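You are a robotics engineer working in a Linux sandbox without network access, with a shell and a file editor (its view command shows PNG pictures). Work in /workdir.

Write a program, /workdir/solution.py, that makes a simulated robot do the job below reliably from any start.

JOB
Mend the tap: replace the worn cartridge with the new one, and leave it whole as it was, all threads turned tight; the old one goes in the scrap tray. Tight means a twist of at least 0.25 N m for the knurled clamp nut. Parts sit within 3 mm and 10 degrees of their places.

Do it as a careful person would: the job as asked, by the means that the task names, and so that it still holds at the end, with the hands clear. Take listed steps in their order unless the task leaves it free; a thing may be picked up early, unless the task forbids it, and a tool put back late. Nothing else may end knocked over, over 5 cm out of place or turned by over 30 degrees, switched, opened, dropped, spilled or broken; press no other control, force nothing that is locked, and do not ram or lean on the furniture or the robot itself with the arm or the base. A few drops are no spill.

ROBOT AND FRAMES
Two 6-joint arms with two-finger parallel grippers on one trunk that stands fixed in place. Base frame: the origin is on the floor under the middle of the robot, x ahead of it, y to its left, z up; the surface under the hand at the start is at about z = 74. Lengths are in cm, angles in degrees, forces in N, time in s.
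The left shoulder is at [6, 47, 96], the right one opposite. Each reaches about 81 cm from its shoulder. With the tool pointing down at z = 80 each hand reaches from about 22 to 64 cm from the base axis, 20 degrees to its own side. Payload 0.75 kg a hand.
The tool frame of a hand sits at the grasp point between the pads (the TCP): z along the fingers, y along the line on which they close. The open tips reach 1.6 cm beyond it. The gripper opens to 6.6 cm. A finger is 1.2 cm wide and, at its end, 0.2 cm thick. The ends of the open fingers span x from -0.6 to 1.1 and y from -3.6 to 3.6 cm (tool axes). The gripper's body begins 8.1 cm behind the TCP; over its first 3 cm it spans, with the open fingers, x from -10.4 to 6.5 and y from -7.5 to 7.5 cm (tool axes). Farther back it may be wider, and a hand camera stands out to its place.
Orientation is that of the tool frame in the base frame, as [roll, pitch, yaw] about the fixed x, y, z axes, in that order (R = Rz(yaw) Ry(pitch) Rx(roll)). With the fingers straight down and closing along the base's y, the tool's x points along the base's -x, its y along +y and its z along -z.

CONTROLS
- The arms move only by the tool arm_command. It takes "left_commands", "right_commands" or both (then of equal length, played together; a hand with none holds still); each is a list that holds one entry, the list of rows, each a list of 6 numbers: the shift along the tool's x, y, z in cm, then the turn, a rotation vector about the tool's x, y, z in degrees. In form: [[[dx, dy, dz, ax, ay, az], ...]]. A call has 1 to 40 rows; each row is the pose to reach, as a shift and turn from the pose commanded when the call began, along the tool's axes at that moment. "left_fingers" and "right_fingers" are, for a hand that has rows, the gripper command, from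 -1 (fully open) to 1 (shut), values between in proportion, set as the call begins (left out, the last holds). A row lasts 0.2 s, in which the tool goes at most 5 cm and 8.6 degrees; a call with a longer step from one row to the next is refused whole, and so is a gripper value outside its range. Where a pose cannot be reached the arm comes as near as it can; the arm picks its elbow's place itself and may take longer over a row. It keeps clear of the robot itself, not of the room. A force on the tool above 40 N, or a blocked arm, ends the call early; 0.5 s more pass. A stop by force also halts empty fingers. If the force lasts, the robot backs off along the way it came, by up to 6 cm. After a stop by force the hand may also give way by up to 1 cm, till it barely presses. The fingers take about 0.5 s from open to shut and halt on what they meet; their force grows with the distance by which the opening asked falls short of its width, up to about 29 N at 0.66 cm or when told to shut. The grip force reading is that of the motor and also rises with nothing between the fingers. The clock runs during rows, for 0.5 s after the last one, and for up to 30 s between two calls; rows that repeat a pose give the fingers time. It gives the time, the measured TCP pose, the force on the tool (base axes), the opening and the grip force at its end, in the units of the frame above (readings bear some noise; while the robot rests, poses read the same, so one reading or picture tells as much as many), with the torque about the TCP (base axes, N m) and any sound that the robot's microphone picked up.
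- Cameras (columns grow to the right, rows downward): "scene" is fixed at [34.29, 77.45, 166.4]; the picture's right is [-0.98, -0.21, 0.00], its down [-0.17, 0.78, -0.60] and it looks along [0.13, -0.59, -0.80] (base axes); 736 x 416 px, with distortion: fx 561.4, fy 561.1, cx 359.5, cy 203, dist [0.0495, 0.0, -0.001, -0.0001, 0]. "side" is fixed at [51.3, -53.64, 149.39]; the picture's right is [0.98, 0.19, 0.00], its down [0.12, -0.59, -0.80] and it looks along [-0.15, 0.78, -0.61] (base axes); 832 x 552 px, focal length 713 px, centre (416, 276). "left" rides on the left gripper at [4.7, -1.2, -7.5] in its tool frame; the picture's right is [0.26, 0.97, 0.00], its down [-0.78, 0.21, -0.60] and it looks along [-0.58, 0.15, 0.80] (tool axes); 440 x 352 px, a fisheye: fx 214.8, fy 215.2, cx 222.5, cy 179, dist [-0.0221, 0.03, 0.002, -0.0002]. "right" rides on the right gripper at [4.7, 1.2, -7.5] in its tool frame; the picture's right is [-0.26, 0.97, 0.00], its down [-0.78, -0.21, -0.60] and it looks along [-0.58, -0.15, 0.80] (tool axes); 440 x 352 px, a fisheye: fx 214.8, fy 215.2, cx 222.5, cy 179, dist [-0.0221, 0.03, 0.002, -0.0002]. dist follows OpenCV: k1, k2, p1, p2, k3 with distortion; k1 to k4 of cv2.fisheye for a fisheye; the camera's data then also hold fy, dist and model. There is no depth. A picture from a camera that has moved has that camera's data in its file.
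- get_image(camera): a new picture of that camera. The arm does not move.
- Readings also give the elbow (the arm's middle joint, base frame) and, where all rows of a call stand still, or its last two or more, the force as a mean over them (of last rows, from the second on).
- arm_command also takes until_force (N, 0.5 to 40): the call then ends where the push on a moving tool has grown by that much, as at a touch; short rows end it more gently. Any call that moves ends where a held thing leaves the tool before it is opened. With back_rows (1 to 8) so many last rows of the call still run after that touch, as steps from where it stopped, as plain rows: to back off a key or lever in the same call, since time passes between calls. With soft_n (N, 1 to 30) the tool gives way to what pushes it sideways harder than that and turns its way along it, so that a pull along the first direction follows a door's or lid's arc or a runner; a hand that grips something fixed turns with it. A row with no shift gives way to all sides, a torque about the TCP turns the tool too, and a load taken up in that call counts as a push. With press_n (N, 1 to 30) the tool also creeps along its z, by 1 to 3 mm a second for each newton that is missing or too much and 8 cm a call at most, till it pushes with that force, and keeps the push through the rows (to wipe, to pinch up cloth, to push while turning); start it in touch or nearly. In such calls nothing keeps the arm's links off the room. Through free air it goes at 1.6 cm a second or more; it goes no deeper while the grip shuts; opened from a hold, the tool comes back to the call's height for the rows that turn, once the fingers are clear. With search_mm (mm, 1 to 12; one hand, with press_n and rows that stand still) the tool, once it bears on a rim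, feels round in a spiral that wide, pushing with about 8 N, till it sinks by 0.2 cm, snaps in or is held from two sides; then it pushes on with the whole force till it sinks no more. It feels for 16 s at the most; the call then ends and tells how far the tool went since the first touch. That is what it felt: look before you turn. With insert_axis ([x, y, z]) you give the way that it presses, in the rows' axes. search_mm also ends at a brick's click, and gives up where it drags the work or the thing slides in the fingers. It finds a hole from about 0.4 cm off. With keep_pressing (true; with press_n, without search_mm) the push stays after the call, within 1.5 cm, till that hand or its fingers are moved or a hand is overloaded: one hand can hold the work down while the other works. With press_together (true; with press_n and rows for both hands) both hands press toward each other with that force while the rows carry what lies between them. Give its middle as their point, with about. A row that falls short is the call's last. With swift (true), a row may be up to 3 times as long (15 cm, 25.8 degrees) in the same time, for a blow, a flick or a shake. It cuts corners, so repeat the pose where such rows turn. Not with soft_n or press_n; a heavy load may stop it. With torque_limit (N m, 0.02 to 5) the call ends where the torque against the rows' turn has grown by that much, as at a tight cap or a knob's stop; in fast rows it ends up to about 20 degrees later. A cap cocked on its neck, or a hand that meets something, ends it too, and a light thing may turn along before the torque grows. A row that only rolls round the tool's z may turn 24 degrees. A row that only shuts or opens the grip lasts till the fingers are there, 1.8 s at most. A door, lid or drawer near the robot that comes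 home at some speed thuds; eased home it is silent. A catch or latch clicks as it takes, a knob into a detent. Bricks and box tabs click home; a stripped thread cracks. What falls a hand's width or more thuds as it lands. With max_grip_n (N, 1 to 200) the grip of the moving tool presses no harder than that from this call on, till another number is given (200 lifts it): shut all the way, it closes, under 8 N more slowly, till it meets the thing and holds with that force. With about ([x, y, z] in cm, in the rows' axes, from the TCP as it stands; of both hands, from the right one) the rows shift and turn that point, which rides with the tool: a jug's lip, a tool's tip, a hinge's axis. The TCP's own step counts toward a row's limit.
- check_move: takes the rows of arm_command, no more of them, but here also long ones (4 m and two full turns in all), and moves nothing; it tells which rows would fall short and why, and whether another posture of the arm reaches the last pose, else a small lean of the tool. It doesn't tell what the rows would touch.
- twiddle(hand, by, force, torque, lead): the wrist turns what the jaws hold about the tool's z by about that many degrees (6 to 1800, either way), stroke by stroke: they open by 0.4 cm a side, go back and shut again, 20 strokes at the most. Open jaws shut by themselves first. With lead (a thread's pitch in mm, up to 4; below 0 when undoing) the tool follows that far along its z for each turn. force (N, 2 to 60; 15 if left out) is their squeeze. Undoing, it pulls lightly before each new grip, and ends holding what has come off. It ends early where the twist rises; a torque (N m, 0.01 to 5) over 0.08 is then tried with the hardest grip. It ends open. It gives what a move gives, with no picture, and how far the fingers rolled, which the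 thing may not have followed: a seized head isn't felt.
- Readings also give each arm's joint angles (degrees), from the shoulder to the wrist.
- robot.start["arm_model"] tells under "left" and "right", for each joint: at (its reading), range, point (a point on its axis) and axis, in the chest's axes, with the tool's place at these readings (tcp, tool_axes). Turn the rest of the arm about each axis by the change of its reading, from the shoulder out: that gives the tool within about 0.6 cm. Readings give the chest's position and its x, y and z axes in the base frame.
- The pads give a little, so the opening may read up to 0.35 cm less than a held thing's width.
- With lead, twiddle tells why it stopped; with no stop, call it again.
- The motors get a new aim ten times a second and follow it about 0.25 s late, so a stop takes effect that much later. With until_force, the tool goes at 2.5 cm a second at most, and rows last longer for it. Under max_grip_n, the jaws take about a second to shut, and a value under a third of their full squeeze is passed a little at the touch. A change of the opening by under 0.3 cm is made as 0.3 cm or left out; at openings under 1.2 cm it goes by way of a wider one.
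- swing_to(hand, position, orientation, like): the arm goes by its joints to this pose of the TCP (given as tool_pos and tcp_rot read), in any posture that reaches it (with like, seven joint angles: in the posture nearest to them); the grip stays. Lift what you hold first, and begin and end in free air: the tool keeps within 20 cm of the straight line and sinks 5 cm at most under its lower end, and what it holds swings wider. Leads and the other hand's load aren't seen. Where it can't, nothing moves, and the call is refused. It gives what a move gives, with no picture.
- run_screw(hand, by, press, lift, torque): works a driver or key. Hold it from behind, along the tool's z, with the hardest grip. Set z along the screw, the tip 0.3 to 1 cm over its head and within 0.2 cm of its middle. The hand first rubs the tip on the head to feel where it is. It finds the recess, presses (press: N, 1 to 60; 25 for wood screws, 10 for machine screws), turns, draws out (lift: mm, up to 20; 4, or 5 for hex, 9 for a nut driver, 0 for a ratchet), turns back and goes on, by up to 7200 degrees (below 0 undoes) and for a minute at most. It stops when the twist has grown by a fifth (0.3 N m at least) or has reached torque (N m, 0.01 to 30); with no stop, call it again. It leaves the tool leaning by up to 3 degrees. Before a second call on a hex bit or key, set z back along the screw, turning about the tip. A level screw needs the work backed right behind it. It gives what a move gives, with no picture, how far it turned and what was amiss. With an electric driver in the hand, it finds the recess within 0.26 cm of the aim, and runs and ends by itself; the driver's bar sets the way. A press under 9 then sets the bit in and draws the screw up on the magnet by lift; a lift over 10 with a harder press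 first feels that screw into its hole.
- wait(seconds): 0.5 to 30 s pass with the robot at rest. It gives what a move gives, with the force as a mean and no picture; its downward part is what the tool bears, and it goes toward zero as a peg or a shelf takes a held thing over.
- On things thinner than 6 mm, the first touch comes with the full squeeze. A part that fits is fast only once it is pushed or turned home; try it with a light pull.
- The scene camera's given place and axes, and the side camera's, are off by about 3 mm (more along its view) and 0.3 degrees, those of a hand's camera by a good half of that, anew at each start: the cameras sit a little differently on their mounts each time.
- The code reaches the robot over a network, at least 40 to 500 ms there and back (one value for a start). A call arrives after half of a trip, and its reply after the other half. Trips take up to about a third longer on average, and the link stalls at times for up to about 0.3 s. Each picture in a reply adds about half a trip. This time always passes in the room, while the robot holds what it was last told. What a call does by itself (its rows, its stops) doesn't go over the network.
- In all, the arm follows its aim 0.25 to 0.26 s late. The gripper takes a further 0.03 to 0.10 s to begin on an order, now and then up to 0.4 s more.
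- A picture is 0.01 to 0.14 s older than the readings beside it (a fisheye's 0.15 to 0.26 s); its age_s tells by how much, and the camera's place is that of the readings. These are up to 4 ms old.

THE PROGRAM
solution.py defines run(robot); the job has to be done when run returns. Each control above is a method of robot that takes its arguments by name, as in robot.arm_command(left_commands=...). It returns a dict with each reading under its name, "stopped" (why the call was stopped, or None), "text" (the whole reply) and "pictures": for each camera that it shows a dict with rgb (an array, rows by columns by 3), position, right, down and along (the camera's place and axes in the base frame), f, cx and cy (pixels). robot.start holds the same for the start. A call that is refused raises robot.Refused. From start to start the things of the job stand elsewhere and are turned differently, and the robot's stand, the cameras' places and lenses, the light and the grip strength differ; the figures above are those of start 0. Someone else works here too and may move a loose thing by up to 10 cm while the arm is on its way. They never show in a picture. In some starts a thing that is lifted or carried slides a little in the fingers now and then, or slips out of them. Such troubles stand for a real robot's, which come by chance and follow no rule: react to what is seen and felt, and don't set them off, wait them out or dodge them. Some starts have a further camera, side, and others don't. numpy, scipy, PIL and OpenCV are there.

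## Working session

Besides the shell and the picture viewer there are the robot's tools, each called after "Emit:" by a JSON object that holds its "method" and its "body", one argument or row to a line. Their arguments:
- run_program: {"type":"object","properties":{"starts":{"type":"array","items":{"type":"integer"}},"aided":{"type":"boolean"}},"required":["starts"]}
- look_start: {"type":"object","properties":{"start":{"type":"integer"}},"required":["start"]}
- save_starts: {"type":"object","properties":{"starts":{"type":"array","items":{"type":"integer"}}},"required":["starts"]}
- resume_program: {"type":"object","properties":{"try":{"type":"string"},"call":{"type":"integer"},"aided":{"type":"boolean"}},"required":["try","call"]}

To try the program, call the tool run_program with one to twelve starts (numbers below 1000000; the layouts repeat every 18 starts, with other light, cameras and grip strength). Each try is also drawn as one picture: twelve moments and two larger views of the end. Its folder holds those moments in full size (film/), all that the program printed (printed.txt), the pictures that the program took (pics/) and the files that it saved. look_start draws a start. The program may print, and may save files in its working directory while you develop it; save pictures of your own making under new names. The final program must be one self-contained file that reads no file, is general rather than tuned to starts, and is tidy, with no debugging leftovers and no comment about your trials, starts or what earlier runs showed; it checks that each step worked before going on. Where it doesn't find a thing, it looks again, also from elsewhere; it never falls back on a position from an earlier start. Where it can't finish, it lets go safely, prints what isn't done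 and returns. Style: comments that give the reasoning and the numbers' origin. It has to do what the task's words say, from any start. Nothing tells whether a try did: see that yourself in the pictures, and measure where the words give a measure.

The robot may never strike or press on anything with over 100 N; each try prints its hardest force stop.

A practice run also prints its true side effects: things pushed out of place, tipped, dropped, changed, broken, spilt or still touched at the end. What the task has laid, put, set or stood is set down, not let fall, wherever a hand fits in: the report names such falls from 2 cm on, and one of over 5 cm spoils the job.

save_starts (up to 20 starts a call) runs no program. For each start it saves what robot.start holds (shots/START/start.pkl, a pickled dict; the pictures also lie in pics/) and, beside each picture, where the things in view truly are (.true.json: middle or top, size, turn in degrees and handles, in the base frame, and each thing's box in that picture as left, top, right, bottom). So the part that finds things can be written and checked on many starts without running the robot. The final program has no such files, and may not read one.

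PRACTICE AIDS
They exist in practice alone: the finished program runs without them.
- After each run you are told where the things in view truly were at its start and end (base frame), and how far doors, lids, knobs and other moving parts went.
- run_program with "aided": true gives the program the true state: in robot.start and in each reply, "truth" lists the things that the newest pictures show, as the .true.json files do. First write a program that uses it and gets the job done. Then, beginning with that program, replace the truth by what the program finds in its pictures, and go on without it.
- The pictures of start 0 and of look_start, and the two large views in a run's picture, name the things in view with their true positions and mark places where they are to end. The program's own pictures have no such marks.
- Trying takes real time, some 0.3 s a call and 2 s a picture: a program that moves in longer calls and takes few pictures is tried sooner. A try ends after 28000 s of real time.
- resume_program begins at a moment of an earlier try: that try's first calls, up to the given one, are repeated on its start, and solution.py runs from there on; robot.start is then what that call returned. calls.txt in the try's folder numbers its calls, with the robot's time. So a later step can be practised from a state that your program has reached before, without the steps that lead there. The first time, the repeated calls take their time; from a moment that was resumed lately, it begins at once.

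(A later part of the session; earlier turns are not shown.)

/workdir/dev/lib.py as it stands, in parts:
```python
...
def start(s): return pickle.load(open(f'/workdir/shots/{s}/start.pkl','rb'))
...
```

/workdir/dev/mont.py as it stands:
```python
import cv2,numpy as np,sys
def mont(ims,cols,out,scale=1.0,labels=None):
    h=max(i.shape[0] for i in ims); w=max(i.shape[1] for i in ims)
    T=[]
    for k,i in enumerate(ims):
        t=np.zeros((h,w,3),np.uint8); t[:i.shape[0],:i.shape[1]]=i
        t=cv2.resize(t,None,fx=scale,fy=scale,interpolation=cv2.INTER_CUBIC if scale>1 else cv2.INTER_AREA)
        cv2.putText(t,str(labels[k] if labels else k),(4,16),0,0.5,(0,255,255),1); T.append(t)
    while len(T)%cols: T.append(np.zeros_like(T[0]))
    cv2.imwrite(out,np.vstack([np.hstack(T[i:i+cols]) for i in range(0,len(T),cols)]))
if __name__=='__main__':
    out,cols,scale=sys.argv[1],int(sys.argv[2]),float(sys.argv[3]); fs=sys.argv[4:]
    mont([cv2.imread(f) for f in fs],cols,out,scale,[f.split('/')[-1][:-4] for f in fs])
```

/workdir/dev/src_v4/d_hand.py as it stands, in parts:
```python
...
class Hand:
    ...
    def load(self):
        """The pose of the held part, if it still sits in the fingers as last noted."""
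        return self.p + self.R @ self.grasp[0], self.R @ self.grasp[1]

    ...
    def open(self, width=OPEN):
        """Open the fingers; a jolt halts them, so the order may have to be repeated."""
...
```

```bash
cd /workdir && head -c 29000 src/h_job.py
```

```text
# ---------------------------------------------------------------------------------------------
# The job
# ---------------------------------------------------------------------------------------------

class Job:
    HOVER = 6.0         # cm over a grasp: the fingertips clear every part, and the camera sees it
    SEEN = 0.5          # the share of a part's contours that counts as seeing it
    MOVED = 11.0        # cm: somebody may move a loose thing by 10

    def __init__(self, robot):
        self.robot, self.bench = robot, Bench()
        self.left, self.right = Hand(robot, "left", self.bench), Hand(robot, "right", self.bench)
        self.scene = View(robot.start["pictures"]["scene"])
        self.lever, self.shroud, self.nut, self.ring = Lever(), Shroud(), Nut(), Ring()
        self.worn, self.new = WornCartridge(), NewCartridge()
        self.parts = [self.lever, self.shroud, self.nut, self.ring, self.worn, self.new]
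        self.tap = self.tray = None
        self.taken = []     # places on the bench that turned out not to be bare

    # -- finding things -----------------------------------------------------------------------

    def overview(self):
        """A new picture of the fixed camera, in the map's frame, with the arms out of the way."""
        for hand in (self.right, self.left):
            hand.park()
        picture = self.robot.get_image(camera="scene")["pictures"]["scene"]
        return View(picture).placed(self.scene.p, self.scene.R)

    def survey(self):
        """Map the bench, and measure the tap's axis and the direction of its lever."""
        hand, views = self.left, [self.overview(), self.scene]
        block = next((b for b in map(find_block, views) if b is not None), None)
        if block is None:
            raise Trouble("the tap was not found")
        self.bench.hidden = np.array([[*block[:2], z, 4.0] for z in (79, 83, 87, 91)])
        for view in views:
            self.bench.add(view)
        top, sights = at_height(block, LEVER_TOP), []
        for yaw, z in ((0, 97), (0, 95), (90, 95), (-90, 95), (-170, 95)):
            hand.travel(at_height(top, z), tool_rot(yaw))
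            view = hand.look(learn=True)
            dots = find_dots(view, top, 4 if z > 95 else 1)
            if dots is not None and hand.score > 0.6:
                top = view.hit(dots, LEVER_TOP).mean(0)
                sights.append((view.p, *view.rays(dots)))
        if len(sights) < 3:
            raise Trouble("the tap's lever was not found")
        origins, to_red, to_blue = np.moveaxis(sights, 1, 0)
        red, blue = meet(origins, to_red)[0], meet(origins, to_blue)[0]
        top = (red + blue) / 2
        self.tap, self.lever.aim = at_height(top, BENCH_Z), bearing(blue - red) - 90
        # The fixed camera's distance is known to 1 % only; the tap's height sets the scale.
        self.bench.hidden = np.array([[*top[:2], z, 3.5] for z in (79, 83, 87, 91)])
        self.bench.rescale((LEVER_TOP - BENCH_Z) / (top[2] - BENCH_Z), self.tap)
        self.scene, hand.matched_at = self.bench.views[0], None
        for part in self.parts[:5]:
            part.foot = at_height(self.tap, part.seat_z)
        self.lever.R = turn(UP * self.lever.aim)
        self.tray = self.scan(find_tray, self.scene, "scrap tray")
        self.new.foot = self.scan(find_blue, self.scene, self.new.name)

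    def lookouts(self, centre):
        """Pictures from travelling height, round a place; each with the middle of what it shows."""
        for offset in ((0, 0), (-12, 0), (0, -14), (0, 14), (12, 0), (-12, -14), (-12, 14), (12, -14), (12, 14)):
            place = at_height(centre[:2] + offset, Hand.TRAVEL_Z)
            hand = min((self.left, self.right), key=lambda h: apart(h.shoulder, place) + 8 * (h is self.right))
            R = tool_rot(hand.azimuth(place))
            place = hand.overhead(at_height((max(place[0], 28), place[1]), 0), R)
            self.use(hand).travel(place, R)
            yield hand.look(), at_height(place + 4 * heading(hand.azimuth(place)), BENCH_Z)

    def scan(self, finder, view, name):
        """Find a coloured thing in the fixed camera's picture, or else with the hands' cameras."""
        middle = np.array([48.0, 0.0, BENCH_Z])
        views = itertools.chain([view], (seen for seen, _ in self.lookouts(middle)))
        for place in (finder(view, middle, 32) for view in views):
            if place is not None:
                return place
        raise Trouble(f"the {name} was not found")

    def follow_tray(self, view):
        """Note where the tray is now, for somebody may have moved it."""
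        tray = find_tray(view, self.tray, self.MOVED)
        self.tray = self.scan(find_tray, self.overview(), "scrap tray") if tray is None else tray

    def stands(self, view, part, near, reach, floor=0.0):
        """Whether a picture shows the part standing near a place; if so, its pose is noted."""
        seen, foot, R = part.fit(view, at_height(near, BENCH_Z + floor), upright(part.R), reach, 0.15, 1.5)
        # The parts are much alike, and two cannot stand in one place.
        if seen <= self.SEEN or any(apart(foot, other.foot) < 3 and not other.on_tap()
                                    for other in self.parts if other is not part):
            return False
        part.foot, part.R = foot, upright(R)
        return True

    def sits(self, view, part):
        """Whether a picture shows the part on the tap; if so, its pose is noted."""
        seen, foot, R = part.fit(view, at_height(self.tap, part.foot[2]), upright(part.R), 0.2, 1.2, 2)
        if seen > self.SEEN:
            part.foot, part.R = foot, upright(R)
        return seen > self.SEEN

    def seek(self, part):
        """Find a part that is not where it was."""
        for view, middle in self.lookouts(part.foot):
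            if self.stands(view, part, middle, self.MOVED):
                return
        raise Trouble(f"the {part.name} was not found")

    def look_down_on(self, place, z, wrists=(0, 90, 160)):
        """A picture with the left camera, which is 4.8 cm off the tool's axis, over a place."""
        hand = self.use(self.left)
        for wrist in wrists:
            R = tool_rot(hand.azimuth(place) + wrist)
            p = at_height(place - 0.85 * R @ hand.mount, z)
            if hand.reaches(p, R):
                break
        hand.travel(p, R)
        return hand.look()

    def read_notch(self):
        """Measure the direction of the gap in the empty seat's brass rim."""
        for wrists in ((0, 90, 160), (-90, -160), (160,)):      # the chrome mirrors other things
            view = self.look_down_on(self.tap, 92, wrists)
            middle, seen = find_collar(view, self.tap)
            notch, clarity = find_mark(view, middle, 1.94, 0.9)
            if seen > self.SEEN and clarity > 5:
                self.new.aim = notch
                return
        raise Trouble("the notch for the cartridge's lug was not found")

    def read_lug(self):
        """Measure the direction of the new cartridge's lug, which stands out seen from above."""
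        new = self.new
        for _ in range(4):
            view = self.look_down_on(new.foot, BENCH_Z + 9.5)
            if not (self.stands(view, new, new.foot, 1.5) or self.stands(view, new, new.foot, self.MOVED)):
                self.seek(new)
            elif apart(view.p, new.foot) < 1.8:
                lug, clarity = find_mark(view, new.foot + 3.2 * UP, 1.92, 0.75)
                if clarity > 5:
                    new.R, new.lug_read_at = turn(UP * lug), new.foot
                    return
        raise Trouble("the new cartridge's lug was not found")

    # -- choosing hands and places ------------------------------------------------------------

    def use(self, hand):
        """Get the other arm out of this one's way."""
        (self.right if hand is self.left else self.left).park()
        return hand

    def serves(self, hand, lean, part, place):
        """Whether a hand that leans so far reaches a part here, clear of what stands round it."""
        R = tool_rot(hand.azimuth(place), lean)
        p = part.grasp_point(at_height(place, BENCH_Z), R)
        # The collar's rim, the spout (rising to 12.3 cm at 16 from the axis), a cartridge's top.
        points = [at_height(self.tap + 2.75 * heading(a), COLLAR_Z) for a in range(0, 360, 45)]
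        points += [self.tap + d * heading(self.lever.aim) + (7.5 + 0.3 * d) * UP for d in range(4, 19, 2)]
        points += [other.foot + 7.3 * UP for other in (self.worn, self.new) if other is not part]
        q = (np.array(points) - p) @ R
        gaps = np.maximum(0, np.c_[np.abs(q[:, 0] + 1.95) - 8.45, np.abs(q[:, 1]) - 7.5, q[:, 2] + 8.1])
        return hand.reaches(p + self.HOVER * UP, R) and np.linalg.norm(gaps, axis=1).min() > 0.8

    def way(self, part, *places):
        """The hand and the lean that serve all these places: the left, upright, if it can."""
        for hand, lean in ((self.left, 0), (self.left, 15), (self.right, 0), (self.right, 15), (self.left, 25),
                           (self.right, 25), (self.left, 33), (self.right, 33), (self.left, 42), (self.right, 42)):
            if all(self.serves(hand, lean, part, place) for place in places):
                return hand, lean
        raise Trouble(f"the {part.name} is, or has to go, out of reach")

    def free_spot(self, part, near, *ways):
        """The nearest bare place on the bench that the left hand, upright, and these ways serve."""
        others = [other.foot + span * other.R[:, 0] for other in self.parts if other is not part
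                  for span in other.spans if not other.on_tap()] + self.taken
        places = [np.array([x, y, BENCH_Z]) for x in range(28, 60, 2) for y in range(-12, 64, 2)]
        for place in sorted(places, key=lambda place: apart(place, near)):
            points = [place + span * heading(0) for span in part.spans]
            # The gripper's body stands out by 12.8 cm, the tap's by 2.75.
            if (apart(place, self.tap) > 16 and apart(place, self.left.shoulder) < 54
                    and apart(place, self.tray) > 12
                    and all(apart(point, other) > 9.5 for point in points for other in others)
                    and all(self.serves(*way, part, place) for way in ((self.left, 0), *ways))
                    and all(self.bench.is_bare(point, 5) for point in points)):
                return place
        raise Trouble(f"there is no room for the {part.name}")

    # -- taking and putting down --------------------------------------------------------------

    def grip(self, hand, part, R, lean=0):
        """Come down on a part from just over it, and shut the fingers."""
        if not hand.descend(part.grasp_point(part.foot, R), R):
            hand.relax()
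            raise Mishap(f"something was in the way to the {part.name}")
        # Fingers that shut on a part that somebody has just moved would knock it over.
        if not part.on_tap() and part.fit(hand.look(), part.foot, part.R, 0.3, 0.15, 1.5)[0] < self.SEEN - 0.1:
            raise Mishap(f"the {part.name} is not between the fingers")
        hand.shut(part.squeeze)
        if abs(hand.width - part.width) > 0.3:
            raise Mishap(f"the {part.name} was not gripped")
        # Closing brings the part to the middle between the fingers.
        part.foot = part.foot - hand.R[:, 1] * (hand.R[:, 1] @ (part.foot + part.grip * UP - hand.p))
        hand.lean = lean
        hand.hold(part)

    def yaw_at_tap(self, part):
        """The hand's yaw for pulling a part off or pushing it home.

        Under load the soft arm strays along its reach.  Fingers that close along that line keep
        the part from twisting out of them; only the lever has to be held across its blade.
        """
        return self.lever.aim if part is self.lever else self.left.azimuth(self.tap) + 90

    def draw_off(self, part):
        """Pull the held part up off the tap; a push fit takes up to 25 N."""
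        hand = self.left
        for _ in range(4):
            hand.press(30, 2.0, way=UP)
            if hand.load()[0][2] > part.seat_z + part.entry + 0.3:
                return True
        return False

    def approach_on_tap(self, part):
        """Bring the open hand over a part on the tap, and see that it is there."""
        hand, R = self.use(self.left), tool_rot(self.yaw_at_tap(part))
        for height in (4.0, 6.0):
            hand.travel(part.grasp_point(part.foot, R) + height * UP, R)
            if self.sits(hand.look(), part):
                return R
        raise Trouble(f"the {part.name} is not on the tap")

    def take_off(self, part):
        """Take a part off the tap, and keep it in the left hand."""
        R = self.approach_on_tap(part)
        # These two sit true on the axis, and are seen from the pose that will put the parts back.
        if part in (self.shroud, self.nut) and self.new.aim is None:
            self.tap = at_height(0.3 * self.tap + 0.7 * part.foot, BENCH_Z)
        if part is self.nut:
            return self.unscrew()
        part.foot = at_height(self.tap, part.seat_z if part.foot[2] < part.seat_z + 0.45 else part.foot[2])
        self.grip(self.left, part, R)
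        if not self.draw_off(part):
            raise Mishap(f"the {part.name} does not come off")

    def grip_for(self, part, *places):
        """The hand, lean and yaw for picking a part up to take it to these places."""
        hand, lean = self.way(part, part.foot, *places)
        azimuth = hand.azimuth(part.foot)
        if (hand, lean) != (self.left, 0) or part.aim is None:
            return hand, lean, azimuth
        if part is self.new and (part.lug_read_at is None or apart(part.lug_read_at, part.foot) > 0.8):
            self.read_lug()
        # As the hand will stand at the tap, so far as the wrist turns (175 degrees either way).
        yaw = bearing(part.R[:, 0]) - part.aim + self.yaw_at_tap(part)
        return hand, lean, azimuth + np.clip(wrap(yaw - azimuth), -165, 165)

    def pick_up(self, part, *places):
        """Pick a part up from the bench.  It is looked at first, for it may have been moved."""
        for _ in range(6):
            hand, lean, yaw = self.grip_for(part, *places)
            R, was = tool_rot(yaw, lean), (part.foot, part.R)
            self.use(hand).travel(part.grasp_point(part.foot, R) + self.HOVER * UP, R)
            view = hand.look()
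            if not (self.stands(view, part, part.foot, 2) or self.stands(view, part, part.foot, self.MOVED)):
                self.seek(part)
            elif (apart(part.foot, was[0]) < (0.8 if part is self.new and lean == 0 else 2)
                  and angle_between(part.R[:, 0], was[1][:, 0]) < 8):
                self.grip(hand, part, R, lean)
                hand.lift(hand.p[2] + 4)
                return hand
        raise Trouble(f"the {part.name} could not be picked up")

    def carry(self, hand, foot, yaw):
        """Bring the held part upright to a place, and look how it sits in the fingers there."""
        part = hand.part
        hand.travel(*hand.carrying_to(foot, yaw))
        view = hand.look()
        # The pose noted at the grasp is good to 2 mm; only a clearly better fit shows a slide.
        kept, slid = part.fit(view, *hand.load(), 0.25, 0.3, 1.5), part.fit(view, *hand.load(), 1.0, 1.5, 6)
        seen, part.foot, part.R = slid if slid[0] > kept[0] + 0.1 else kept
        if seen < self.SEEN - 0.1:
            part.foot, part.R = hand.load()
        hand.hold(part)
        return view

    def set_down(self, hand, place, yaw, floor=0.0):
        """Lower the held part till it bears, let go, and see that it stands."""
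        part = hand.part
        hand.move(*hand.carrying_to(at_height(place, BENCH_Z + floor + 1.8), yaw))
        for _ in range(3):
            z = hand.p[2]
            hand.press(3, 3.2)
            if hand.load()[0][2] < BENCH_Z + floor + 0.25 or hand.p[2] > z - 0.1:
                break
        part.foot, part.R = hand.load()
        if part.foot[2] > BENCH_Z + floor + 1.0:
            self.taken.append(place)
            raise Mishap(f"something was in the way of the {part.name}")
        hand.open()
        hand.lift(hand.p[2] + self.HOVER)
        view = hand.look()
        if not self.stands(view, part, part.foot, 2, floor):
            raise Mishap(f"the {part.name} does not stand where it was put")
        return view

    def stand_aside(self, hand, near, *ways):
        """Stand the held part on a bare place of the bench."""
        part = hand.part
        for _ in range(4):
            place = self.free_spot(part, near, (hand, hand.lean), *ways)
            yaw = hand.azimuth(place) if len(part.spans) == 1 else -bearing(tool_rot(0) @ hand.grasp[1][:, 0])
            # From 3 cm beyond it, the camera sees the place past the held part.
            view = self.carry(hand, hand.overhead(place + 3 * heading(yaw), tool_rot(yaw, hand.lean))
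                              - part.grip * UP, yaw)
            if not self.bench.shows_taken(view, place, 3):
                return self.set_down(hand, place, yaw)
            self.taken.append(place)
        raise Trouble(f"there is no room for the {part.name}")

    def put_on(self, part):
        """Lower the held part onto the tap and push it home, feeling for the way in if it catches."""
        hand = self.left

        def pose(over_seat):
            yaw = self.yaw_at_tap(part) if part.aim is None else part.aim - bearing(tool_rot(0) @ hand.grasp[1][:, 0])
            return hand.carrying_to(at_height(self.tap, part.seat_z + over_seat), yaw), yaw

        def over_seat():
            return hand.load()[0][2] - part.seat_z
        self.carry(hand, at_height(self.tap, part.seat_z + part.entry + 4), pose(0)[1])
        # On a steady way down the joints' friction is steady too, and the corrections settle.
        for above in (2.6, 1.8, 1.1, 0.7, 0.5, 0.35, 0.2):
            hand.correct(*pose(part.entry + above)[0])
            if above < 1 and apart(hand.load()[0], self.tap) < 0.08:
                break
        hand.press(4, 0.8 + part.entry / 1.6)
        if over_seat() > part.sunk:
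            hand.press(7, 0.4, search_mm=4)
        if over_seat() > part.sunk:
            raise Mishap(f"the {part.name} did not find its way in")
        # Push fits take up to 25 N.  A push that is not straight jams, so the hand gives way sideways.
        # At 30 N the arm bends by 0.2 cm, so a part that is home reads that much under its seat.
        if part.tight_fit:
            hand.press(15, 2.0, soft_n=3)
            for _ in range(3):
                before = over_seat()
                hand.press(30, 2.6, soft_n=3)
                if over_seat() < -0.3 or before - 0.15 < over_seat() < 0.2:
                    break
            if over_seat() > 0.4:
                raise Mishap(f"the {part.name} does not go home")
        part.foot, part.R = hand.load()
        hand.open()

    def check_seat(self, part, most):
        """Back off, and see that the part sits at most so far over its seat, the right way round."""
        hand = self.left
        hand.lift(hand.p[2] + 4.5)
        if not (self.sits(hand.look(), part) and part.foot[2] < part.seat_z + most
                and (part is not self.lever or abs(wrap(bearing(part.R[:, 0]) - part.aim)) < 7)):
            raise Mishap(f"the {part.name} does not sit right")

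    # -- the nut ------------------------------------------------------------------------------

    def reach_round_nut(self, wrist):
        """Bring the open fingers round the nut, on its axis, with the wrist at one end of its range."""
        hand, nut = self.left, self.nut
        p = at_height(self.tap, nut.foot[2] + nut.grip)
        hand.roll(wrist - hand.wrist)
        hand.look()
        R = tool_rot(hand.azimuth(self.tap) + wrist)
        hand.move(p + 3.5 * UP, R)
        if not hand.descend(p, R):
            raise Mishap("something was in the way to the clamp nut")

    def unscrew(self):
        """Turn the nut in strokes of 320 degrees till it lifts off."""
        hand, nut = self.left, self.nut
        rise = nut.PITCH * 320 / 360
        self.reach_round_nut(-160)
        for stroke in range(1, 10):
            hand.shut()
            if abs(hand.width - nut.width) > 0.3:
                raise Mishap("the clamp nut was not gripped")
            hand.roll(320, rise)
            if stroke * rise > nut.THREAD:
                nut.foot = at_height(self.tap, nut.seat_z + nut.THREAD)
                hand.lean = 0
                hand.hold(nut)
                hand.press(8, 1.6, way=UP)
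                if hand.load()[0][2] > nut.seat_z + nut.THREAD + 0.6 and self.draw_off(nut):
                    return
            hand.open()
            hand.roll(-160 - hand.wrist)
        raise Trouble("the clamp nut does not come off")

    def screw_on(self):
        """Run the nut down with a light grip, which slips at the end; then tighten it by degrees."""
        hand, nut = self.left, self.nut
        self.reach_round_nut(160)
        for _ in range(9):
            hand.shut(15)
            hand.roll(-160 - hand.wrist, -nut.PITCH * 320 / 360, pace=15, torque_limit=0.2)
            if hand.stopped and hand.wrist > -130:
                hand.relax()
                if self.tighten():
                    break
            hand.open()
            hand.roll(160 - hand.wrist)
        else:
            raise Mishap("the clamp nut does not get tight")
        hand.relax()
        hand.open()

    def tighten(self):
        """Add to the twist till it reads 0.5 N m: the 0.25 asked, the wrist's friction and a margin."""
        hand, start = self.left, self.left.wrist
        hand.shut()
        for _ in range(20):
            if hand.moment[2] > 0.5:
                return True
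            if hand.wrist < start - 25:
                break
            # The wrist's twist grows by 0.17 N m for each degree that its command leads.
            hand.roll(-np.clip((0.6 - hand.moment[2]) / 0.17, 1, 3))
        return False

    # -- the steps ----------------------------------------------------------------------------

    def recover(self, part):
        """After a mishap, get the part to stand on the bench or sit on the tap, and know where."""
        for hand in (self.left, self.right):
            if hand.part and hand.width > 1:
                if apart(hand.p, self.tap) < 2:
                    self.draw_off(part)
                self.stand_aside(hand, self.tap + [-8, 18, 0])
            elif np.linalg.norm(hand.p - hand.home) > 5:
                if hand.part:
                    part.foot = hand.load()[0]
                hand.open()
                hand.lift(hand.p[2] + 4)
                if apart(part.foot, self.tap) < 2 and part.on_tap():
                    part.foot = at_height(self.tap, part.seat_z + 0.7)
                else:
                    part.foot = at_height(part.foot, BENCH_Z)

    def persist(self, step, part):
        """Do a step; after a mishap, begin it again from where the part has got to."""
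        for _ in range(6):
            try:
                return step(part)
            except Mishap as mishap:
                print(f"{mishap}; trying again")
                self.recover(part)
        raise Trouble(f"the {part.name} could not be handled")

    def remove(self, part):
        if part.on_tap():
            self.take_off(part)
            self.stand_aside(self.left, self.tap + [-8, 18, 0])

    def scrap(self, worn):
        """Take the worn cartridge to the tray, changing the grip on the way if the tray is far."""
        hand = self.left if worn.on_tap() else None
        if hand:
            self.take_off(worn)
        for _ in range(6):
            hand = hand or self.pick_up(worn, self.tray)
            if not self.serves(hand, hand.lean, worn, self.tray):
                self.stand_aside(hand, (self.tap + self.tray) / 2, self.way(worn, self.tray))
                hand = None
                continue
            yaw, was = hand.azimuth(self.tray), self.tray
            self.follow_tray(self.carry(hand, at_height(self.tray, BENCH_Z + self.HOVER), yaw))
            if apart(self.tray, was) < 2.5:
                self.follow_tray(self.set_down(hand, self.tray, yaw, floor=0.4))
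                if apart(self.tray, worn.foot) < 3.5:       # the tray is 10 cm wide, the cartridge 3.5
                    return
                hand = None
        raise Trouble("the worn cartridge did not get to the tray")

    def fit(self, part):
        """Put a part on the tap; one that the left hand cannot take upright is brought nearer first."""
        if part.on_tap():
            self.remove(part)
        hand = self.pick_up(part)
        while (hand, hand.lean) != (self.left, 0):
            self.stand_aside(hand, (self.tap + part.foot) / 2)
            hand = self.pick_up(part)
        self.put_on(part)
        if part is self.nut:
            self.check_seat(part, part.sunk)
            self.screw_on()
        self.check_seat(part, 0.5 if part is self.new else 0.3)

    def steps(self):
        """The job, as (what is still to do, how)."""
        yield "finding the tap", self.survey
        for part in (self.lever, self.shroud, self.nut, self.ring):
            yield f"taking off the {part.name}", functools.partial(self.persist, self.remove, part)
        yield "scrapping the worn cartridge", functools.partial(self.persist, self.scrap, self.worn)
        yield "finding the notch", self.read_notch
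        for part in (self.new, self.ring, self.nut, self.shroud, self.lever):
            yield f"fitting the {part.name}", functools.partial(self.persist, self.fit, part)

    def leave(self):
        """Put down what a hand still holds, and get the hands clear."""
        for hand in (self.left, self.right):
            if hand.part:
                with contextlib.suppress(Trouble, self.robot.Refused):
                    self.recover(hand.part)
            with contextlib.suppress(Trouble, self.robot.Refused):
                # What found no proper place is lowered where it is; a press goes 8 cm at most.
                for _ in range(3 if hand.part else 0):
                    hand.press(3, 6.0)
                if hand.width < hand.OPEN - 0.3:
                    hand.open()
                hand.park()


def run(robot):
    job = Job(robot)
    steps = list(job.steps())
    for done, (_, step) in enumerate(steps):
        try:
            step()
        except (Trouble, robot.Refused) as trouble:
            print(f"Stopped: {trouble}.  Not done: {', '.join(name for name, _ in steps[done:])}.")
            break
    else:
        print("The tap is mended, and the worn cartridge is in the scrap tray.")
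    job.leave()
```

```bash
cd /workdir; cat dev/mk.sh dev/hook.py dev/hook2.py dev/data.py dev/rs.py dev/cl.py
```

```text
#!/bin/bash
# mk.sh extra.py ... : solution.py = src/*.py + extras
cd /workdir/dev; cat ../src/*.py "$@" > ../solution.py; python3 -m py_compile ../solution.py && wc -l ../solution.py


# ======================= dev only =======================
import pickle, time
np.set_printoptions(precision=2, suppress=True, linewidth=200)
LOG = []; WALL = []; CALLS = []; T0 = time.time()
TRUTH = {}
class Spy:
    def __init__(s, robot): s.r = robot; s.start = robot.start; s.Refused = robot.Refused; s.n = 0; s.last = robot.start
    def __getattr__(s, name):
        f = getattr(s.r, name)
        def call(**kw):
            t0 = time.time(); d = f(**kw); s.n += 1; WALL.append((name, time.time() - t0)); s.last = d if 'time_s' in d else s.last
            if 'pictures' in d and d['pictures']:
                s.pic = d
                for t in d.get('truth', []): TRUTH[t['name']] = t
            if d.get('stopped'): print('   STOP', s.n, d['stopped'].split('; the commanded')[0][:130])
            for l in d['text'].split('\n'):
                if 'sound' in l or 'microphone' in l: print('   SOUND', s.n, l[:200])
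            return d
        return call
_look = Hand.look
def look(self, *a, tag='', **k):
    v = _look(self, *a, **k); d = self.robot.pic
    LOG.append(dict(tag=tag, n=self.robot.n, side=self.side, pic=d['pictures'][self.side], truth=d.get('truth'), cp=v.p, cR=v.R, p=self.p, R=self.R, width=self.width, score=self.score, mount=self.mount, mount_R=self.mount_R))
    if VERBOSE: print('look', len(LOG) - 1, tag, 'n', self.robot.n, '%.2f' % self.score, self.shift, turn_of(self.twist))
    return v
Hand.look = look
VERBOSE = True
def show(h, tag=''):
    print(tag, 'n', h.robot.n, 'p', h.p, 'lead', h.aim_p - h.read_p, 'F', h.force, 'M', h.moment, 'w', h.width, 'j6 %.0f' % h.wrist, (h.stopped or '')[:60])
def brief(*names):
    for t in TRUTH.values():
        if any(n in t['name'] for n in names): print('     T', t['name'], t.get('centre'), t['yaw'], t.get('tilt'), t.get('foot_top_z'))
def save():
    pickle.dump(LOG, open('log.pkl', 'wb')); pickle.dump((CALLS, WALL), open('calls.pkl', 'wb'))
    print('wall %.0f' % (time.time() - T0), {n: (sum(w[0] == n for w in WALL), round(sum(w[1] for w in WALL if w[0] == n))) for n in set(w[0] for w in WALL)})
_command = Hand._command
def command(self, rows, **k):
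    try: _command(self, rows, **k)
    finally: d = self.robot.last; CALLS.append(dict(n=self.robot.n, side=self.side, aim_p=self.aim_p, aim_R=self.aim_R, p=self.read_p, R=self.read_R, F=self.force, M=self.moment, q=d[self.side + '_joint angles'], mean=d.get(self.side + '_mean force'), k=k, stopped=self.stopped, rows=len(rows), text=d['text']))
Hand._command = command

STEPS = False
_correct = Hand.correct
def correct(self, p, R, **k):
    _correct(self, p, R, **k)
    if STEPS: print('      err', self.p - p, 'z %.2f' % self.p[2], 'lead', self.aim_p - self.read_p, 'F', self.force, 'rot', turn_of(self.R @ R.T))
Hand.correct = correct
def checkpoint(J, name):
    r = J.robot; hands = (J.left, J.right)
    J.robot = None
    for h in hands: h.robot = None
    b = J.bench; keep = b.points, b.total, b.weight; b.points = b.total = b.weight = None
    for v in b.views: v._tint = None
    def enc(o):
        if type(o).__name__ in CLASSES: return ('@', type(o).__name__, id(o), enc(o.__dict__))
        if isinstance(o, dict): return {k: enc(v) for k, v in o.items()}
        if isinstance(o, list): return [enc(v) for v in o]
        return o
    pickle.dump((enc(J), r.n, TRUTH), open(f'cp_{name}.pkl', 'wb')); print('CHECKPOINT', name, r.n)
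    b.points, b.total, b.weight = keep; J.robot = r
    for h in hands: h.robot = r
CLASSES = ('Job', 'Hand', 'Bench', 'View', 'Lever', 'Shroud', 'Nut', 'Ring', 'WornCartridge', 'NewCartridge')
def restore(robot, run, name):
    import glob
    e, n, t = pickle.load(open(glob.glob(f'/workdir/runs/{run}*/cp_{name}.pkl')[0], 'rb')); TRUTH.update(t); seen = {}
    def dec(o):
        if isinstance(o, tuple) and len(o) == 4 and isinstance(o[0], str) and o[0] == '@':
            if o[2] not in seen:
                x = seen[o[2]] = object.__new__(globals()[o[1]]); x.__dict__.update(dec(o[3]))
            return seen[o[2]]
        if isinstance(o, dict): return {k: dec(v) for k, v in o.items()}
        if isinstance(o, list): return [dec(v) for v in o]
        return o
    J = dec(e); robot.n = n; J.robot = J.left.robot = J.right.robot = robot
    J.bench.points = Bench().points; J.bench.rebuild()
    return J

def vslide(h,p,R,tag):
    ok=h.descend(p,R); show(h,tag+(' ok' if ok else ' HELD')); return ok
def extra(h): print('    ',[l[:200] for l in h.robot.last['text'].split('\n') if not l.startswith(('left','right','chest','time','stops so'))])


# tracing of the job's steps
KEY={'pressure ring':'pressure ring','clamp nut':'knurled clamp nut','shroud':'chrome shroud','lever':'tap lever','worn cartridge':'worn cartridge','new cartridge':'new cartridge'}
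TAG=['']; VERBOSE=False; JOB=[]
def tstr(name):
    t=TRUTH.get(KEY.get(name,name))
    return '' if t is None else 'T %s y%d t%d z%.1f'%(t['centre'][:2],t['yaw'],t['tilt'],t['foot_top_z'][0])
def trace(cls,name):
    f=getattr(cls,name)
    def g(self,*a,**k):
        old=TAG[0]; p=[x.name for x in a if isinstance(x,Part)] or [x.part.name for x in a if isinstance(x,Hand) and x.part]
        TAG[0]=name+' '+(p[0].split(' ')[0] if p else ''); r=self.robot
        print('>',name,*p,'n',r.n,'t %.0f'%r.last['time_s'],'wall %.0f'%(time.time()-T0),flush=True)
        try: return f(self,*a,**k)
        finally: TAG[0]=old
    setattr(cls,name,g)
for _n in ('survey','take_off','pick_up','stand_aside','set_down','put_on','check_seat','screw_on','read_notch','read_lug','seek','recover','leave','scrap'): trace(Job,_n)
def look2(self,*a,**k):
    v=look(self,*a,tag=TAG[0],**k)
    if self.score<.8: print('      look',len(LOG)-1,self.side,'score %.2f'%self.score,self.shift,turn_of(self.twist))
    return v
Hand.look=look2
_fit=Part.fit
def fit(self,view,foot,R,aside,height,tilt):
    q,f,Q=_fit(self,view,foot,R,aside,height,tilt)
    print('    fit',len(LOG)-1,self.name[:8],'q %.2f'%q,f,'d',f-foot,'tilt %.1f yaw %.1f'%(angle_between(Q[:,2],UP),bearing(Q[:,0])),tstr(self.name))
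    if LOG: LOG[-1].setdefault('fits',[]).append((type(self).__name__,foot,R,aside,height,tilt,q,f,Q))
    return q,f,Q
Part.fit=fit
_mark=find_mark
def find_mark(*a):
    r=_mark(*a); print('    mark %.1f clarity %.1f'%r); return r
_tray=find_tray
def find_tray(*a):
    r=_tray(*a); print('    tray',r,tstr('scrap tray')); return r
_press=Hand.press
def press(self,force,seconds,way=-UP,**k):
    p0=self.p; t0=self.robot.last['time_s']
    try: _press(self,force,seconds,way,**k)
    finally:
        c=CALLS[-1]; print('    press',force,'up' if way[2]>0 else '',k or '','%.0fs'%(self.robot.last['time_s']-t0),'d',c['p']+self.shift-p0,'F',c['F'],'| anchored d',self.read_p-c['p'],'F',self.force,'foot',self.load()[0] if self.part else '','w',self.width)
Hand.press=press
_grip=Job.grip
def grip(self,hand,part,R,lean=0):
    n=self.robot.n
    try: _grip(self,hand,part,R,lean)
    finally: print('    grip',hand.side,lean,'calls',self.robot.n-n,'w',hand.width,'j6 %.0f'%hand.wrist,'held',hand.grasp[0] if hand.part else None,'F',hand.force)
Job.grip=grip
_roll=Hand.roll
def roll(self,angle,*a,**k):
    w=self.wrist; _roll(self,angle,*a,**k)
    if self.width<6 and TAG[0].startswith(('screw','take_off clamp')): print('    roll %.1f -> %.1f'%(angle,self.wrist-w),'Mz',self.moment[2],'p',self.p,'F',self.force,'w',self.width)
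Hand.roll=roll
_run=run
_Job=Job
import builtins,re
TRACE=[]
def print(*a,flush=False): TRACE.append(' '.join(str(x) for x in a))
def finish():
    save(); open('trace.txt','w').write('\n'.join(TRACE)+'\n')
    for l in TRACE:
        if not l.startswith((' ','>','wall')): builtins.print(l[:110])
def run(robot):
    try: _run(Spy(robot))
    finally: finish()
from lib import *
KEY={'ring':'pressure ring','nut':'knurled clamp nut','shroud':'chrome shroud','lever':'tap lever','worn':'worn cartridge','new':'new cartridge'}
def load(r): return pickle.load(open(glob.glob('/workdir/runs/'+r+'*')[0]+'/log.pkl','rb'))
def view(l): return View(l['pic']).placed(l['cp'],l['cR'])
def true_foot(l,k):
    t=[t for t in (l['truth'] or []) if t['name']==KEY[k]]
    if not t: return None,None
    t=t[0]; c=np.array(t['centre'],float); H={'ring':1,'nut':2.6,'shroud':3.7,'lever':2.6}.get(k,7.3)
    if k=='lever': c=c-3.55*heading(t['yaw']+90)
    if k in('new','worn'): c=c-0.15*heading(t['yaw']-90)
    return at_height(c,sum(t['foot_top_z'])/2-H/2),t
def draw(v,part,foot,R,sc=4,half=None,col=(0,255,0)):
    pts,_=part.outline(v,foot,R,48); uv=v.project(foot+pts@R.T); c=(uv.max(0)+uv.min(0))/2; half=int((uv.max(0)-uv.min(0)).max()/2+8)
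    sc=180/half; M=np.array([[sc,0,180-sc*c[0]],[0,sc,180-sc*c[1]]])
    im=cv2.warpAffine(np.ascontiguousarray(v.rgb[...,::-1]),M,(360,360),flags=cv2.INTER_CUBIC)
    for p in uv: cv2.circle(im,tuple(((p-c)*sc+180).round().astype(int)),1,col,-1)
    return im
import sys,glob,re,os
for run in sorted(sum((glob.glob('/workdir/runs/'+a+'*') for a in sys.argv[1:]),[])):
    print('=====',run.split('/')[-1]); out=[]; step=''
    for l in open(run+('/trace.txt' if os.path.exists(run+'/trace.txt') else '/printed.txt')):
        l=l.rstrip()
        if l.startswith('>'):
            step=l; continue
        m=re.search(r' q (\d\.\d+)',l); s=l.strip()
        if m and float(m.group(1))>=0.5: continue
        if s.startswith(('look','wall','The tap is')) or 'torque grew' in s or 'sank and' in s or (s.startswith('grip') and 'None' not in s): continue
        if s.startswith('roll') and abs(float(s.split()[1]))>300: continue
        if s.startswith('press') and 'search' not in s: continue
        if s.startswith('grip') and 'None' not in s and s.split()[1:3]==['left','0']: continue
        if s.startswith('tray') and 'None' not in s: continue
        if s.startswith('mark') and float(s.split()[-1])>8: continue
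        if s.startswith('roll') and abs(float(s.split()[3]))>300: continue
        if s.startswith('roll') and abs(float(s.split()[1]))<5:
            out.append(s.split()[3]+':'+s.split()[5]); continue
        if out: print('    tighten',len(out),out[-1]); out=[]
        if step and not s.startswith('zzz'): print(step[:40]); step=''
        print(re.sub(r'\| anchored.*foot','foot',l)[:150])
import sys,pickle,glob,numpy as np
from scipy.spatial.transform import Rotation
np.set_printoptions(precision=2, suppress=True, linewidth=220)
run=sorted(glob.glob('/workdir/runs/'+sys.argv[1]+'*'))[-1]
C,W=pickle.load(open(run+'/calls.pkl','rb')); a,b=int(sys.argv[2]),int(sys.argv[3])
for c in C:
    if a<=c['n']<=b:
        w=[l for l in c['text'].split('\n') if l.startswith(c['side']+'_width')]
        print(c['n'],c['side'][0],'r',c['rows'],'p',c['p'],'lead',c['aim_p']-c['p'],Rotation.from_matrix(c['aim_R']@c['R'].T).as_rotvec(degrees=True).round(1),'F',np.array(c['F']),'M',np.array(c['M']),'w',w[0].split(':')[1] if w else '',c['k'] or '',(c['stopped'] or '')[:80])
```

```bash
cd /workdir && ls runs | tail -30; ls runs/028_start39 runs/028_start39/pics | head -80; tail -40 runs/028_start39/trace.txt
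```

```text
025_start5
025_start8
026_start19
026_start21
026_start23
026_start29
027_start20
027_start22
027_start24
027_start25
027_start27
027_start28
027_start30
027_start31
027_start32
027_start33
027_start34
027_start35
028_start20
028_start30
028_start32
028_start36
028_start37
028_start39
028_start40
028_start41
028_start42
028_start43
028_start44
028_start45
runs/028_start39:
calls.pkl
calls.txt
film
film.png
log.pkl
pics
printed.txt
solution.py
trace.txt

runs/028_start39/pics:
000_left.json
000_left.png
000_right.json
000_right.png
000_scene.json
000_scene.png
000_side.json
000_side.png
004_scene.json
004_scene.png
007_left.json
007_left.png
010_left.json
010_left.png
014_left.json
014_left.png
019_left.json
019_left.png
023_left.json
023_left.png
028_left.json
028_left.png
041_left.json
041_left.png
048_left.json
048_left.png
053_left.json
053_left.png
069_left.json
069_left.png
079_left.json
079_left.png
084_left.json
084_left.png
087_left.json
087_left.png
125_left.json
125_left.png
135_left.json
135_left.png
139_left.json
139_left.png
152_left.json
152_left.png
158_left.json
158_left.png
163_left.json
163_left.png
178_left.json
178_left.png
184_left.json
184_left.png
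186_left.json
186_left.png
194_left.json
194_left.png
201_left.json
201_left.png
209_left.json
209_left.png
214_left.json
214_left.png
218_left.json
218_left.png
226_left.json
226_left.png
232_left.json
232_left.png
    mark -179.9 clarity 13.6
> pick_up new cartridge n 179 t 345 wall 499
    fit 26 new cart q 0.77 [60.22  5.77 73.99] d [ 0.47 -0.48 -0.01] tilt 0.7 yaw 0.0 T [60.7, 5.8] y14 t0 z74.0
    fit 27 new cart q 0.61 [60.16  5.86 74.03] d [-0.07  0.09  0.04] tilt 0.6 yaw 0.0 T [60.7, 5.8] y14 t0 z74.0
    grip left 25 calls 8 w 2.06 j6 -1 held [2.11 0.01 4.93] F [-5.   3.2  3.9]
> stand_aside new cartridge n 193 t 365 wall 522
    fit 28 new cart q 0.66 [40.06  4.23 90.09] d [-0.11  0.12  0.18] tilt 0.2 yaw -14.9 T [40.5, 4.0] y-1 t0 z89.9
    fit 28 new cart q 0.68 [40.06  4.24 90.12] d [-0.11  0.12  0.21] tilt 0.5 yaw -14.9 T [40.5, 4.0] y-1 t0 z89.9
> set_down new cartridge n 196 t 371 wall 533
    press 3   5s d [ 0.07 -0.12 -2.3 ] F [-0.4  2.6  5.6] | anchored d [-0.02  0.01  0.01] F [ 2.2 -2.2  2.4] foot [38.27  5.87 74.27] w 2.06
    press 3   5s d [ 0.14 -0.19  0.  ] F [ 0.8 -0.6  5.8] | anchored d [-0.03  0.02  0.01] F [ 0.  -1.   0.7] foot [38.43  5.63 74.28] w 2.06
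    fit 29 new cart q 0.77 [37.95  5.13 74.  ] d [-0.48 -0.5  -0.  ] tilt 0.2 yaw -15.2 T [38.3, 5.1] y-2 t0 z74.0
> pick_up new cartridge n 204 t 388 wall 558
> read_lug n 204 t 388 wall 558
    fit 30 new cart q 0.77 [37.92  5.17 73.99] d [-0.03  0.05 -0.01] tilt 0.7 yaw -15.2 T [38.3, 5.1] y-2 t0 z74.0
    mark -92.3 clarity 27.0
    fit 31 new cart q 0.61 [37.88  5.18 74.  ] d [-0.04  0.   -0.  ] tilt 0.2 yaw -92.3 T [38.3, 5.1] y-2 t0 z74.0
    fit 32 new cart q 0.68 [37.85  5.27 74.01] d [-0.03  0.09  0.01] tilt 0.6 yaw -92.3 T [38.3, 5.1] y-2 t0 z74.0
    grip left 0 calls 8 w 2.06 j6 -164 held [ 0.5  -0.02  5.14] F [-2.2  1.8  2.4]
> put_on new cartridge n 222 t 415 wall 591
   STOP 223 stopped in row 10 (left hand): the held thing left the tool
the new cartridge slipped; trying again
> recover new cartridge n 223 t 418 wall 595
> pick_up new cartridge n 225 t 421 wall 598
> read_lug n 225 t 421 wall 598
    fit 33 new cart q 0.00 [37.13  6.65 74.  ] d [-0.1   0.71  0.  ] tilt 0.1 yaw -92.3 T [25.9, 2.2] y-13 t90 z73.1
    fit 33 new cart q 0.00 [40.34 -4.31 74.02] d [  3.11 -10.25   0.02] tilt 0.6 yaw -92.3 T [25.9, 2.2] y-13 t90 z73.1
> seek new cartridge n 229 t 427 wall 607
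    fit 34 new cart q 0.00 [41.31 -6.35 74.03] d [ 1.66 -9.11  0.03] tilt 0.8 yaw -92.3 T [25.9, 2.2] y-13 t90 z73.1
    fit 35 new cart q 0.49 [25.46  2.1  74.  ] d [-4.43 -0.31 -0.  ] tilt 0.5 yaw -92.3 T [25.9, 2.2] y-13 t90 z73.1
    fit 36 new cart q 0.00 [41.31 -6.03 74.01] d [ 1.58 -1.09  0.01] tilt 0.4 yaw -92.3 T [25.9, 2.2] y-13 t90 z73.1
    fit 37 new cart q 0.00 [50.04 19.01 74.01] d [9.79 1.69 0.01] tilt 0.3 yaw -92.3 T [25.9, 2.2] y-13 t90 z73.1
    fit 38 new cart q 0.00 [47.51 11.06 73.99] d [-1.9   5.29 -0.01] tilt 0.1 yaw -92.3 T [25.9, 2.2] y-13 t90 z73.1
    fit 39 new cart q 0.49 [25.15 -0.76 74.  ] d [-4.82  3.82 -0.  ] tilt 0.8 yaw -92.3 T [25.9, 2.2] y-13 t90 z73.1
    fit 40 new cart q 0.00 [24.52 13.13 74.  ] d [-6.   -3.71  0.  ] tilt 0.2 yaw -92.3 T [25.9, 2.2] y-13 t90 z73.1
    fit 41 new cart q 0.00 [41.16 -5.92 74.01] d [-9.36  0.96  0.01] tilt 0.7 yaw -92.3 T [25.9, 2.2] y-13 t90 z73.1
    fit 42 new cart q 0.00 [50.47 17.68 74.  ] d [-2.15 -0.14  0.  ] tilt 0.1 yaw -92.3 T [25.9, 2.2] y-13 t90 z73.1
Stopped: the new cartridge was not found.  Not done: fitting the new cartridge, fitting the pressure ring, fitting the clamp nut, fitting the shroud, fitting the lever.
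> leave n 254 t 519 wall 707
wall 714 {'swing_to': (18, 26), 'get_image': (44, 48), 'arm_command': (193, 594)}
```

View /workdir/runs/028_start39/film.png

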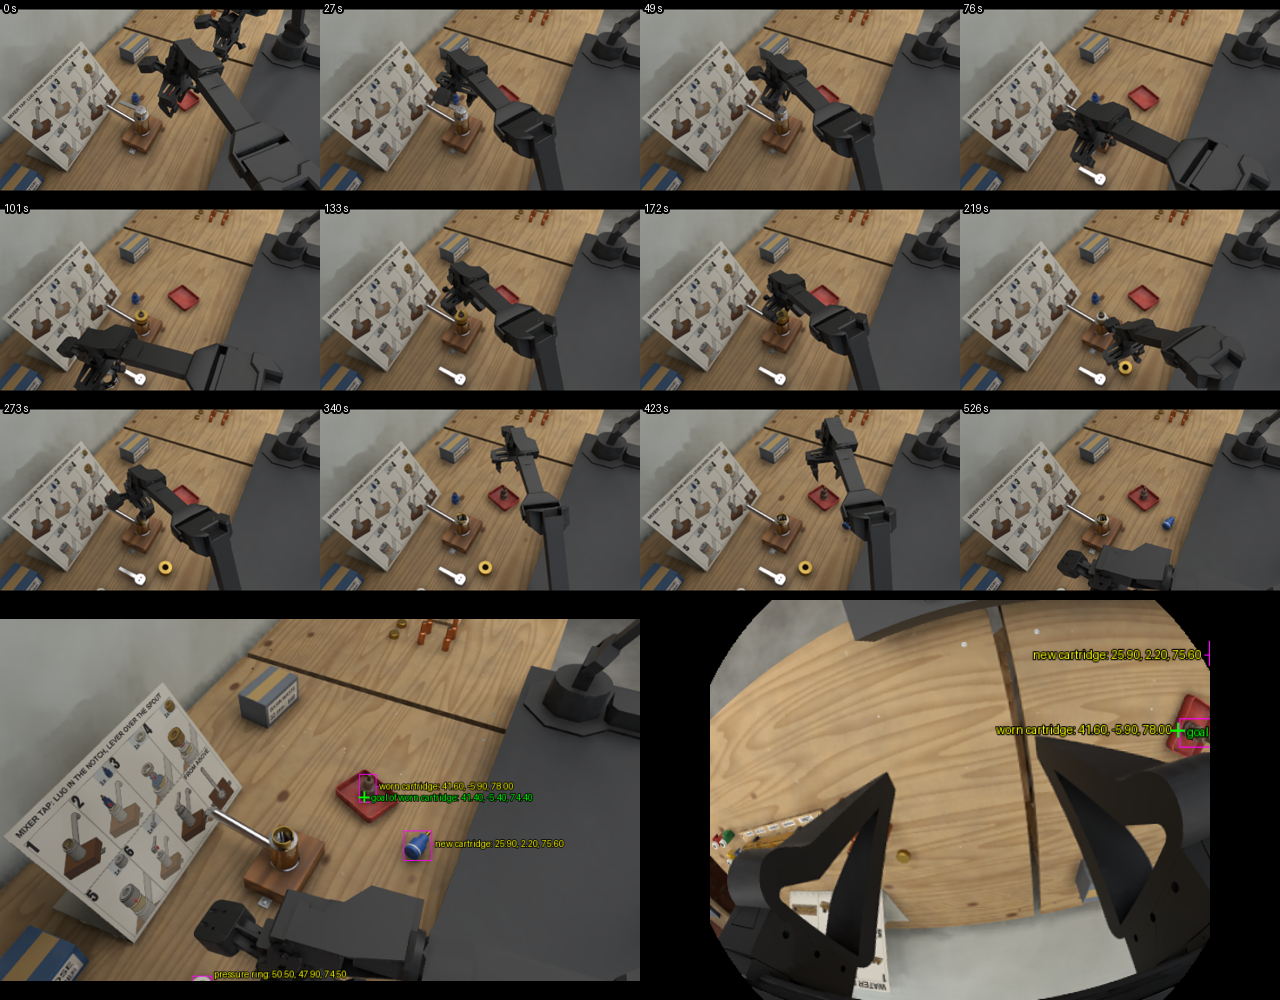

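```bash
cd /workdir && cat dev/lib.py | head -40; python3 -c "
import pickle
s=pickle.load(open('shots/0/start.pkl','rb')); import pprint; pprint.pprint(s['arm_model'],width=200,compact=True)"; sed -n 220,228p runs/028_start39/calls.txt | cut -c1-200
```

```text
import glob,pickle,json,time,sys
exec(''.join(open(f).read() for f in sorted(glob.glob('/workdir/src/*.py'))))
np.set_printoptions(precision=2, suppress=True, linewidth=160)
from mont import mont
def start(s): return pickle.load(open(f'/workdir/shots/{s}/start.pkl','rb'))
def truth(s):
    o={}
    for f in glob.glob(f'/workdir/shots/{s}/pics/*.true.json'):
        for t in json.load(open(f))['things']: o[t['name']]=t
    return o
{'left': {'at': [37.19, -5.4, 0.01, 79.44, -0.06, 106.81, 37.05],
          'axis': [[0.0, 0.0, -1.0], [0.6044, 0.7967, 0.0], [0.0, 0.0, 0.0], [0.6044, 0.7967, 0.0], [-0.766, 0.5811, -0.2749], [0.6042, 0.7968, 0.0011], [0.0112, -0.0099, 0.9999]],
          'point': [[6.0, 47.0, -4.81], [6.0, 47.0, 0.0], [6.0, 47.0, 0.0], [8.47, 45.12, 30.43], [23.79, 33.5, 35.93], [31.45, 27.69, 38.67], [31.34, 27.79, 28.2]],
          'range': [[-175.0, 175.0], [-104.0, 70.0], [0.0, 0.0], [2.0, 178.0], [-175.0, 175.0], [-105.0, 126.0], [-175.0, 175.0]],
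          'slides': [False, False, False, False, False, False, False],
          'tcp': [31.24, 27.89, 18.7],
          'tool_axes': [[-0.9999, 0.0012, 0.0104], [0.0013, 1.0, 0.0099], [-0.0104, 0.0099, -0.9999]]},
 'right': {'at': [62.8, 32.62, 0.0, 41.46, -0.01, 106.87, 62.58],
           'axis': [[0.0, 0.0, 1.0], [-0.8894, 0.4571, 0.0], [0.0, 0.0, 0.0], [-0.8894, 0.4571, 0.0], [0.4396, 0.8553, 0.2742], [-0.8894, 0.4572, -0.0001], [-0.0075, -0.0149, -0.9999]],
           'point': [[6.0, -47.0, -4.8], [6.0, -47.0, 0.0], [6.0, -47.0, 0.0], [15.69, -28.16, 22.06], [24.48, -11.05, 27.54], [28.87, -2.5, 30.29], [28.79, -2.65, 19.81]],
           'range': [[-175.0, 175.0], [-104.0, 70.0], [0.0, 0.0], [2.0, 178.0], [-175.0, 175.0], [-105.0, 126.0], [-175.0, 175.0]],
           'slides': [False, False, False, False, False, False, False],
           'tcp': [28.73, -2.79, 10.31],
           'tool_axes': [[-1.0, -0.0029, 0.0067], [-0.003, 0.9999, -0.0148], [-0.0067, -0.0149, -0.9999]]}}
220 411.8 s get_image
221 413.6 s arm_command
222 415.2 s arm_command
223 417.6 s arm_command
224 419.1 s arm_command
225 420.7 s arm_command
226 423.1 s arm_command
227 424.7 s arm_command
228 427.1 s arm_command
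```

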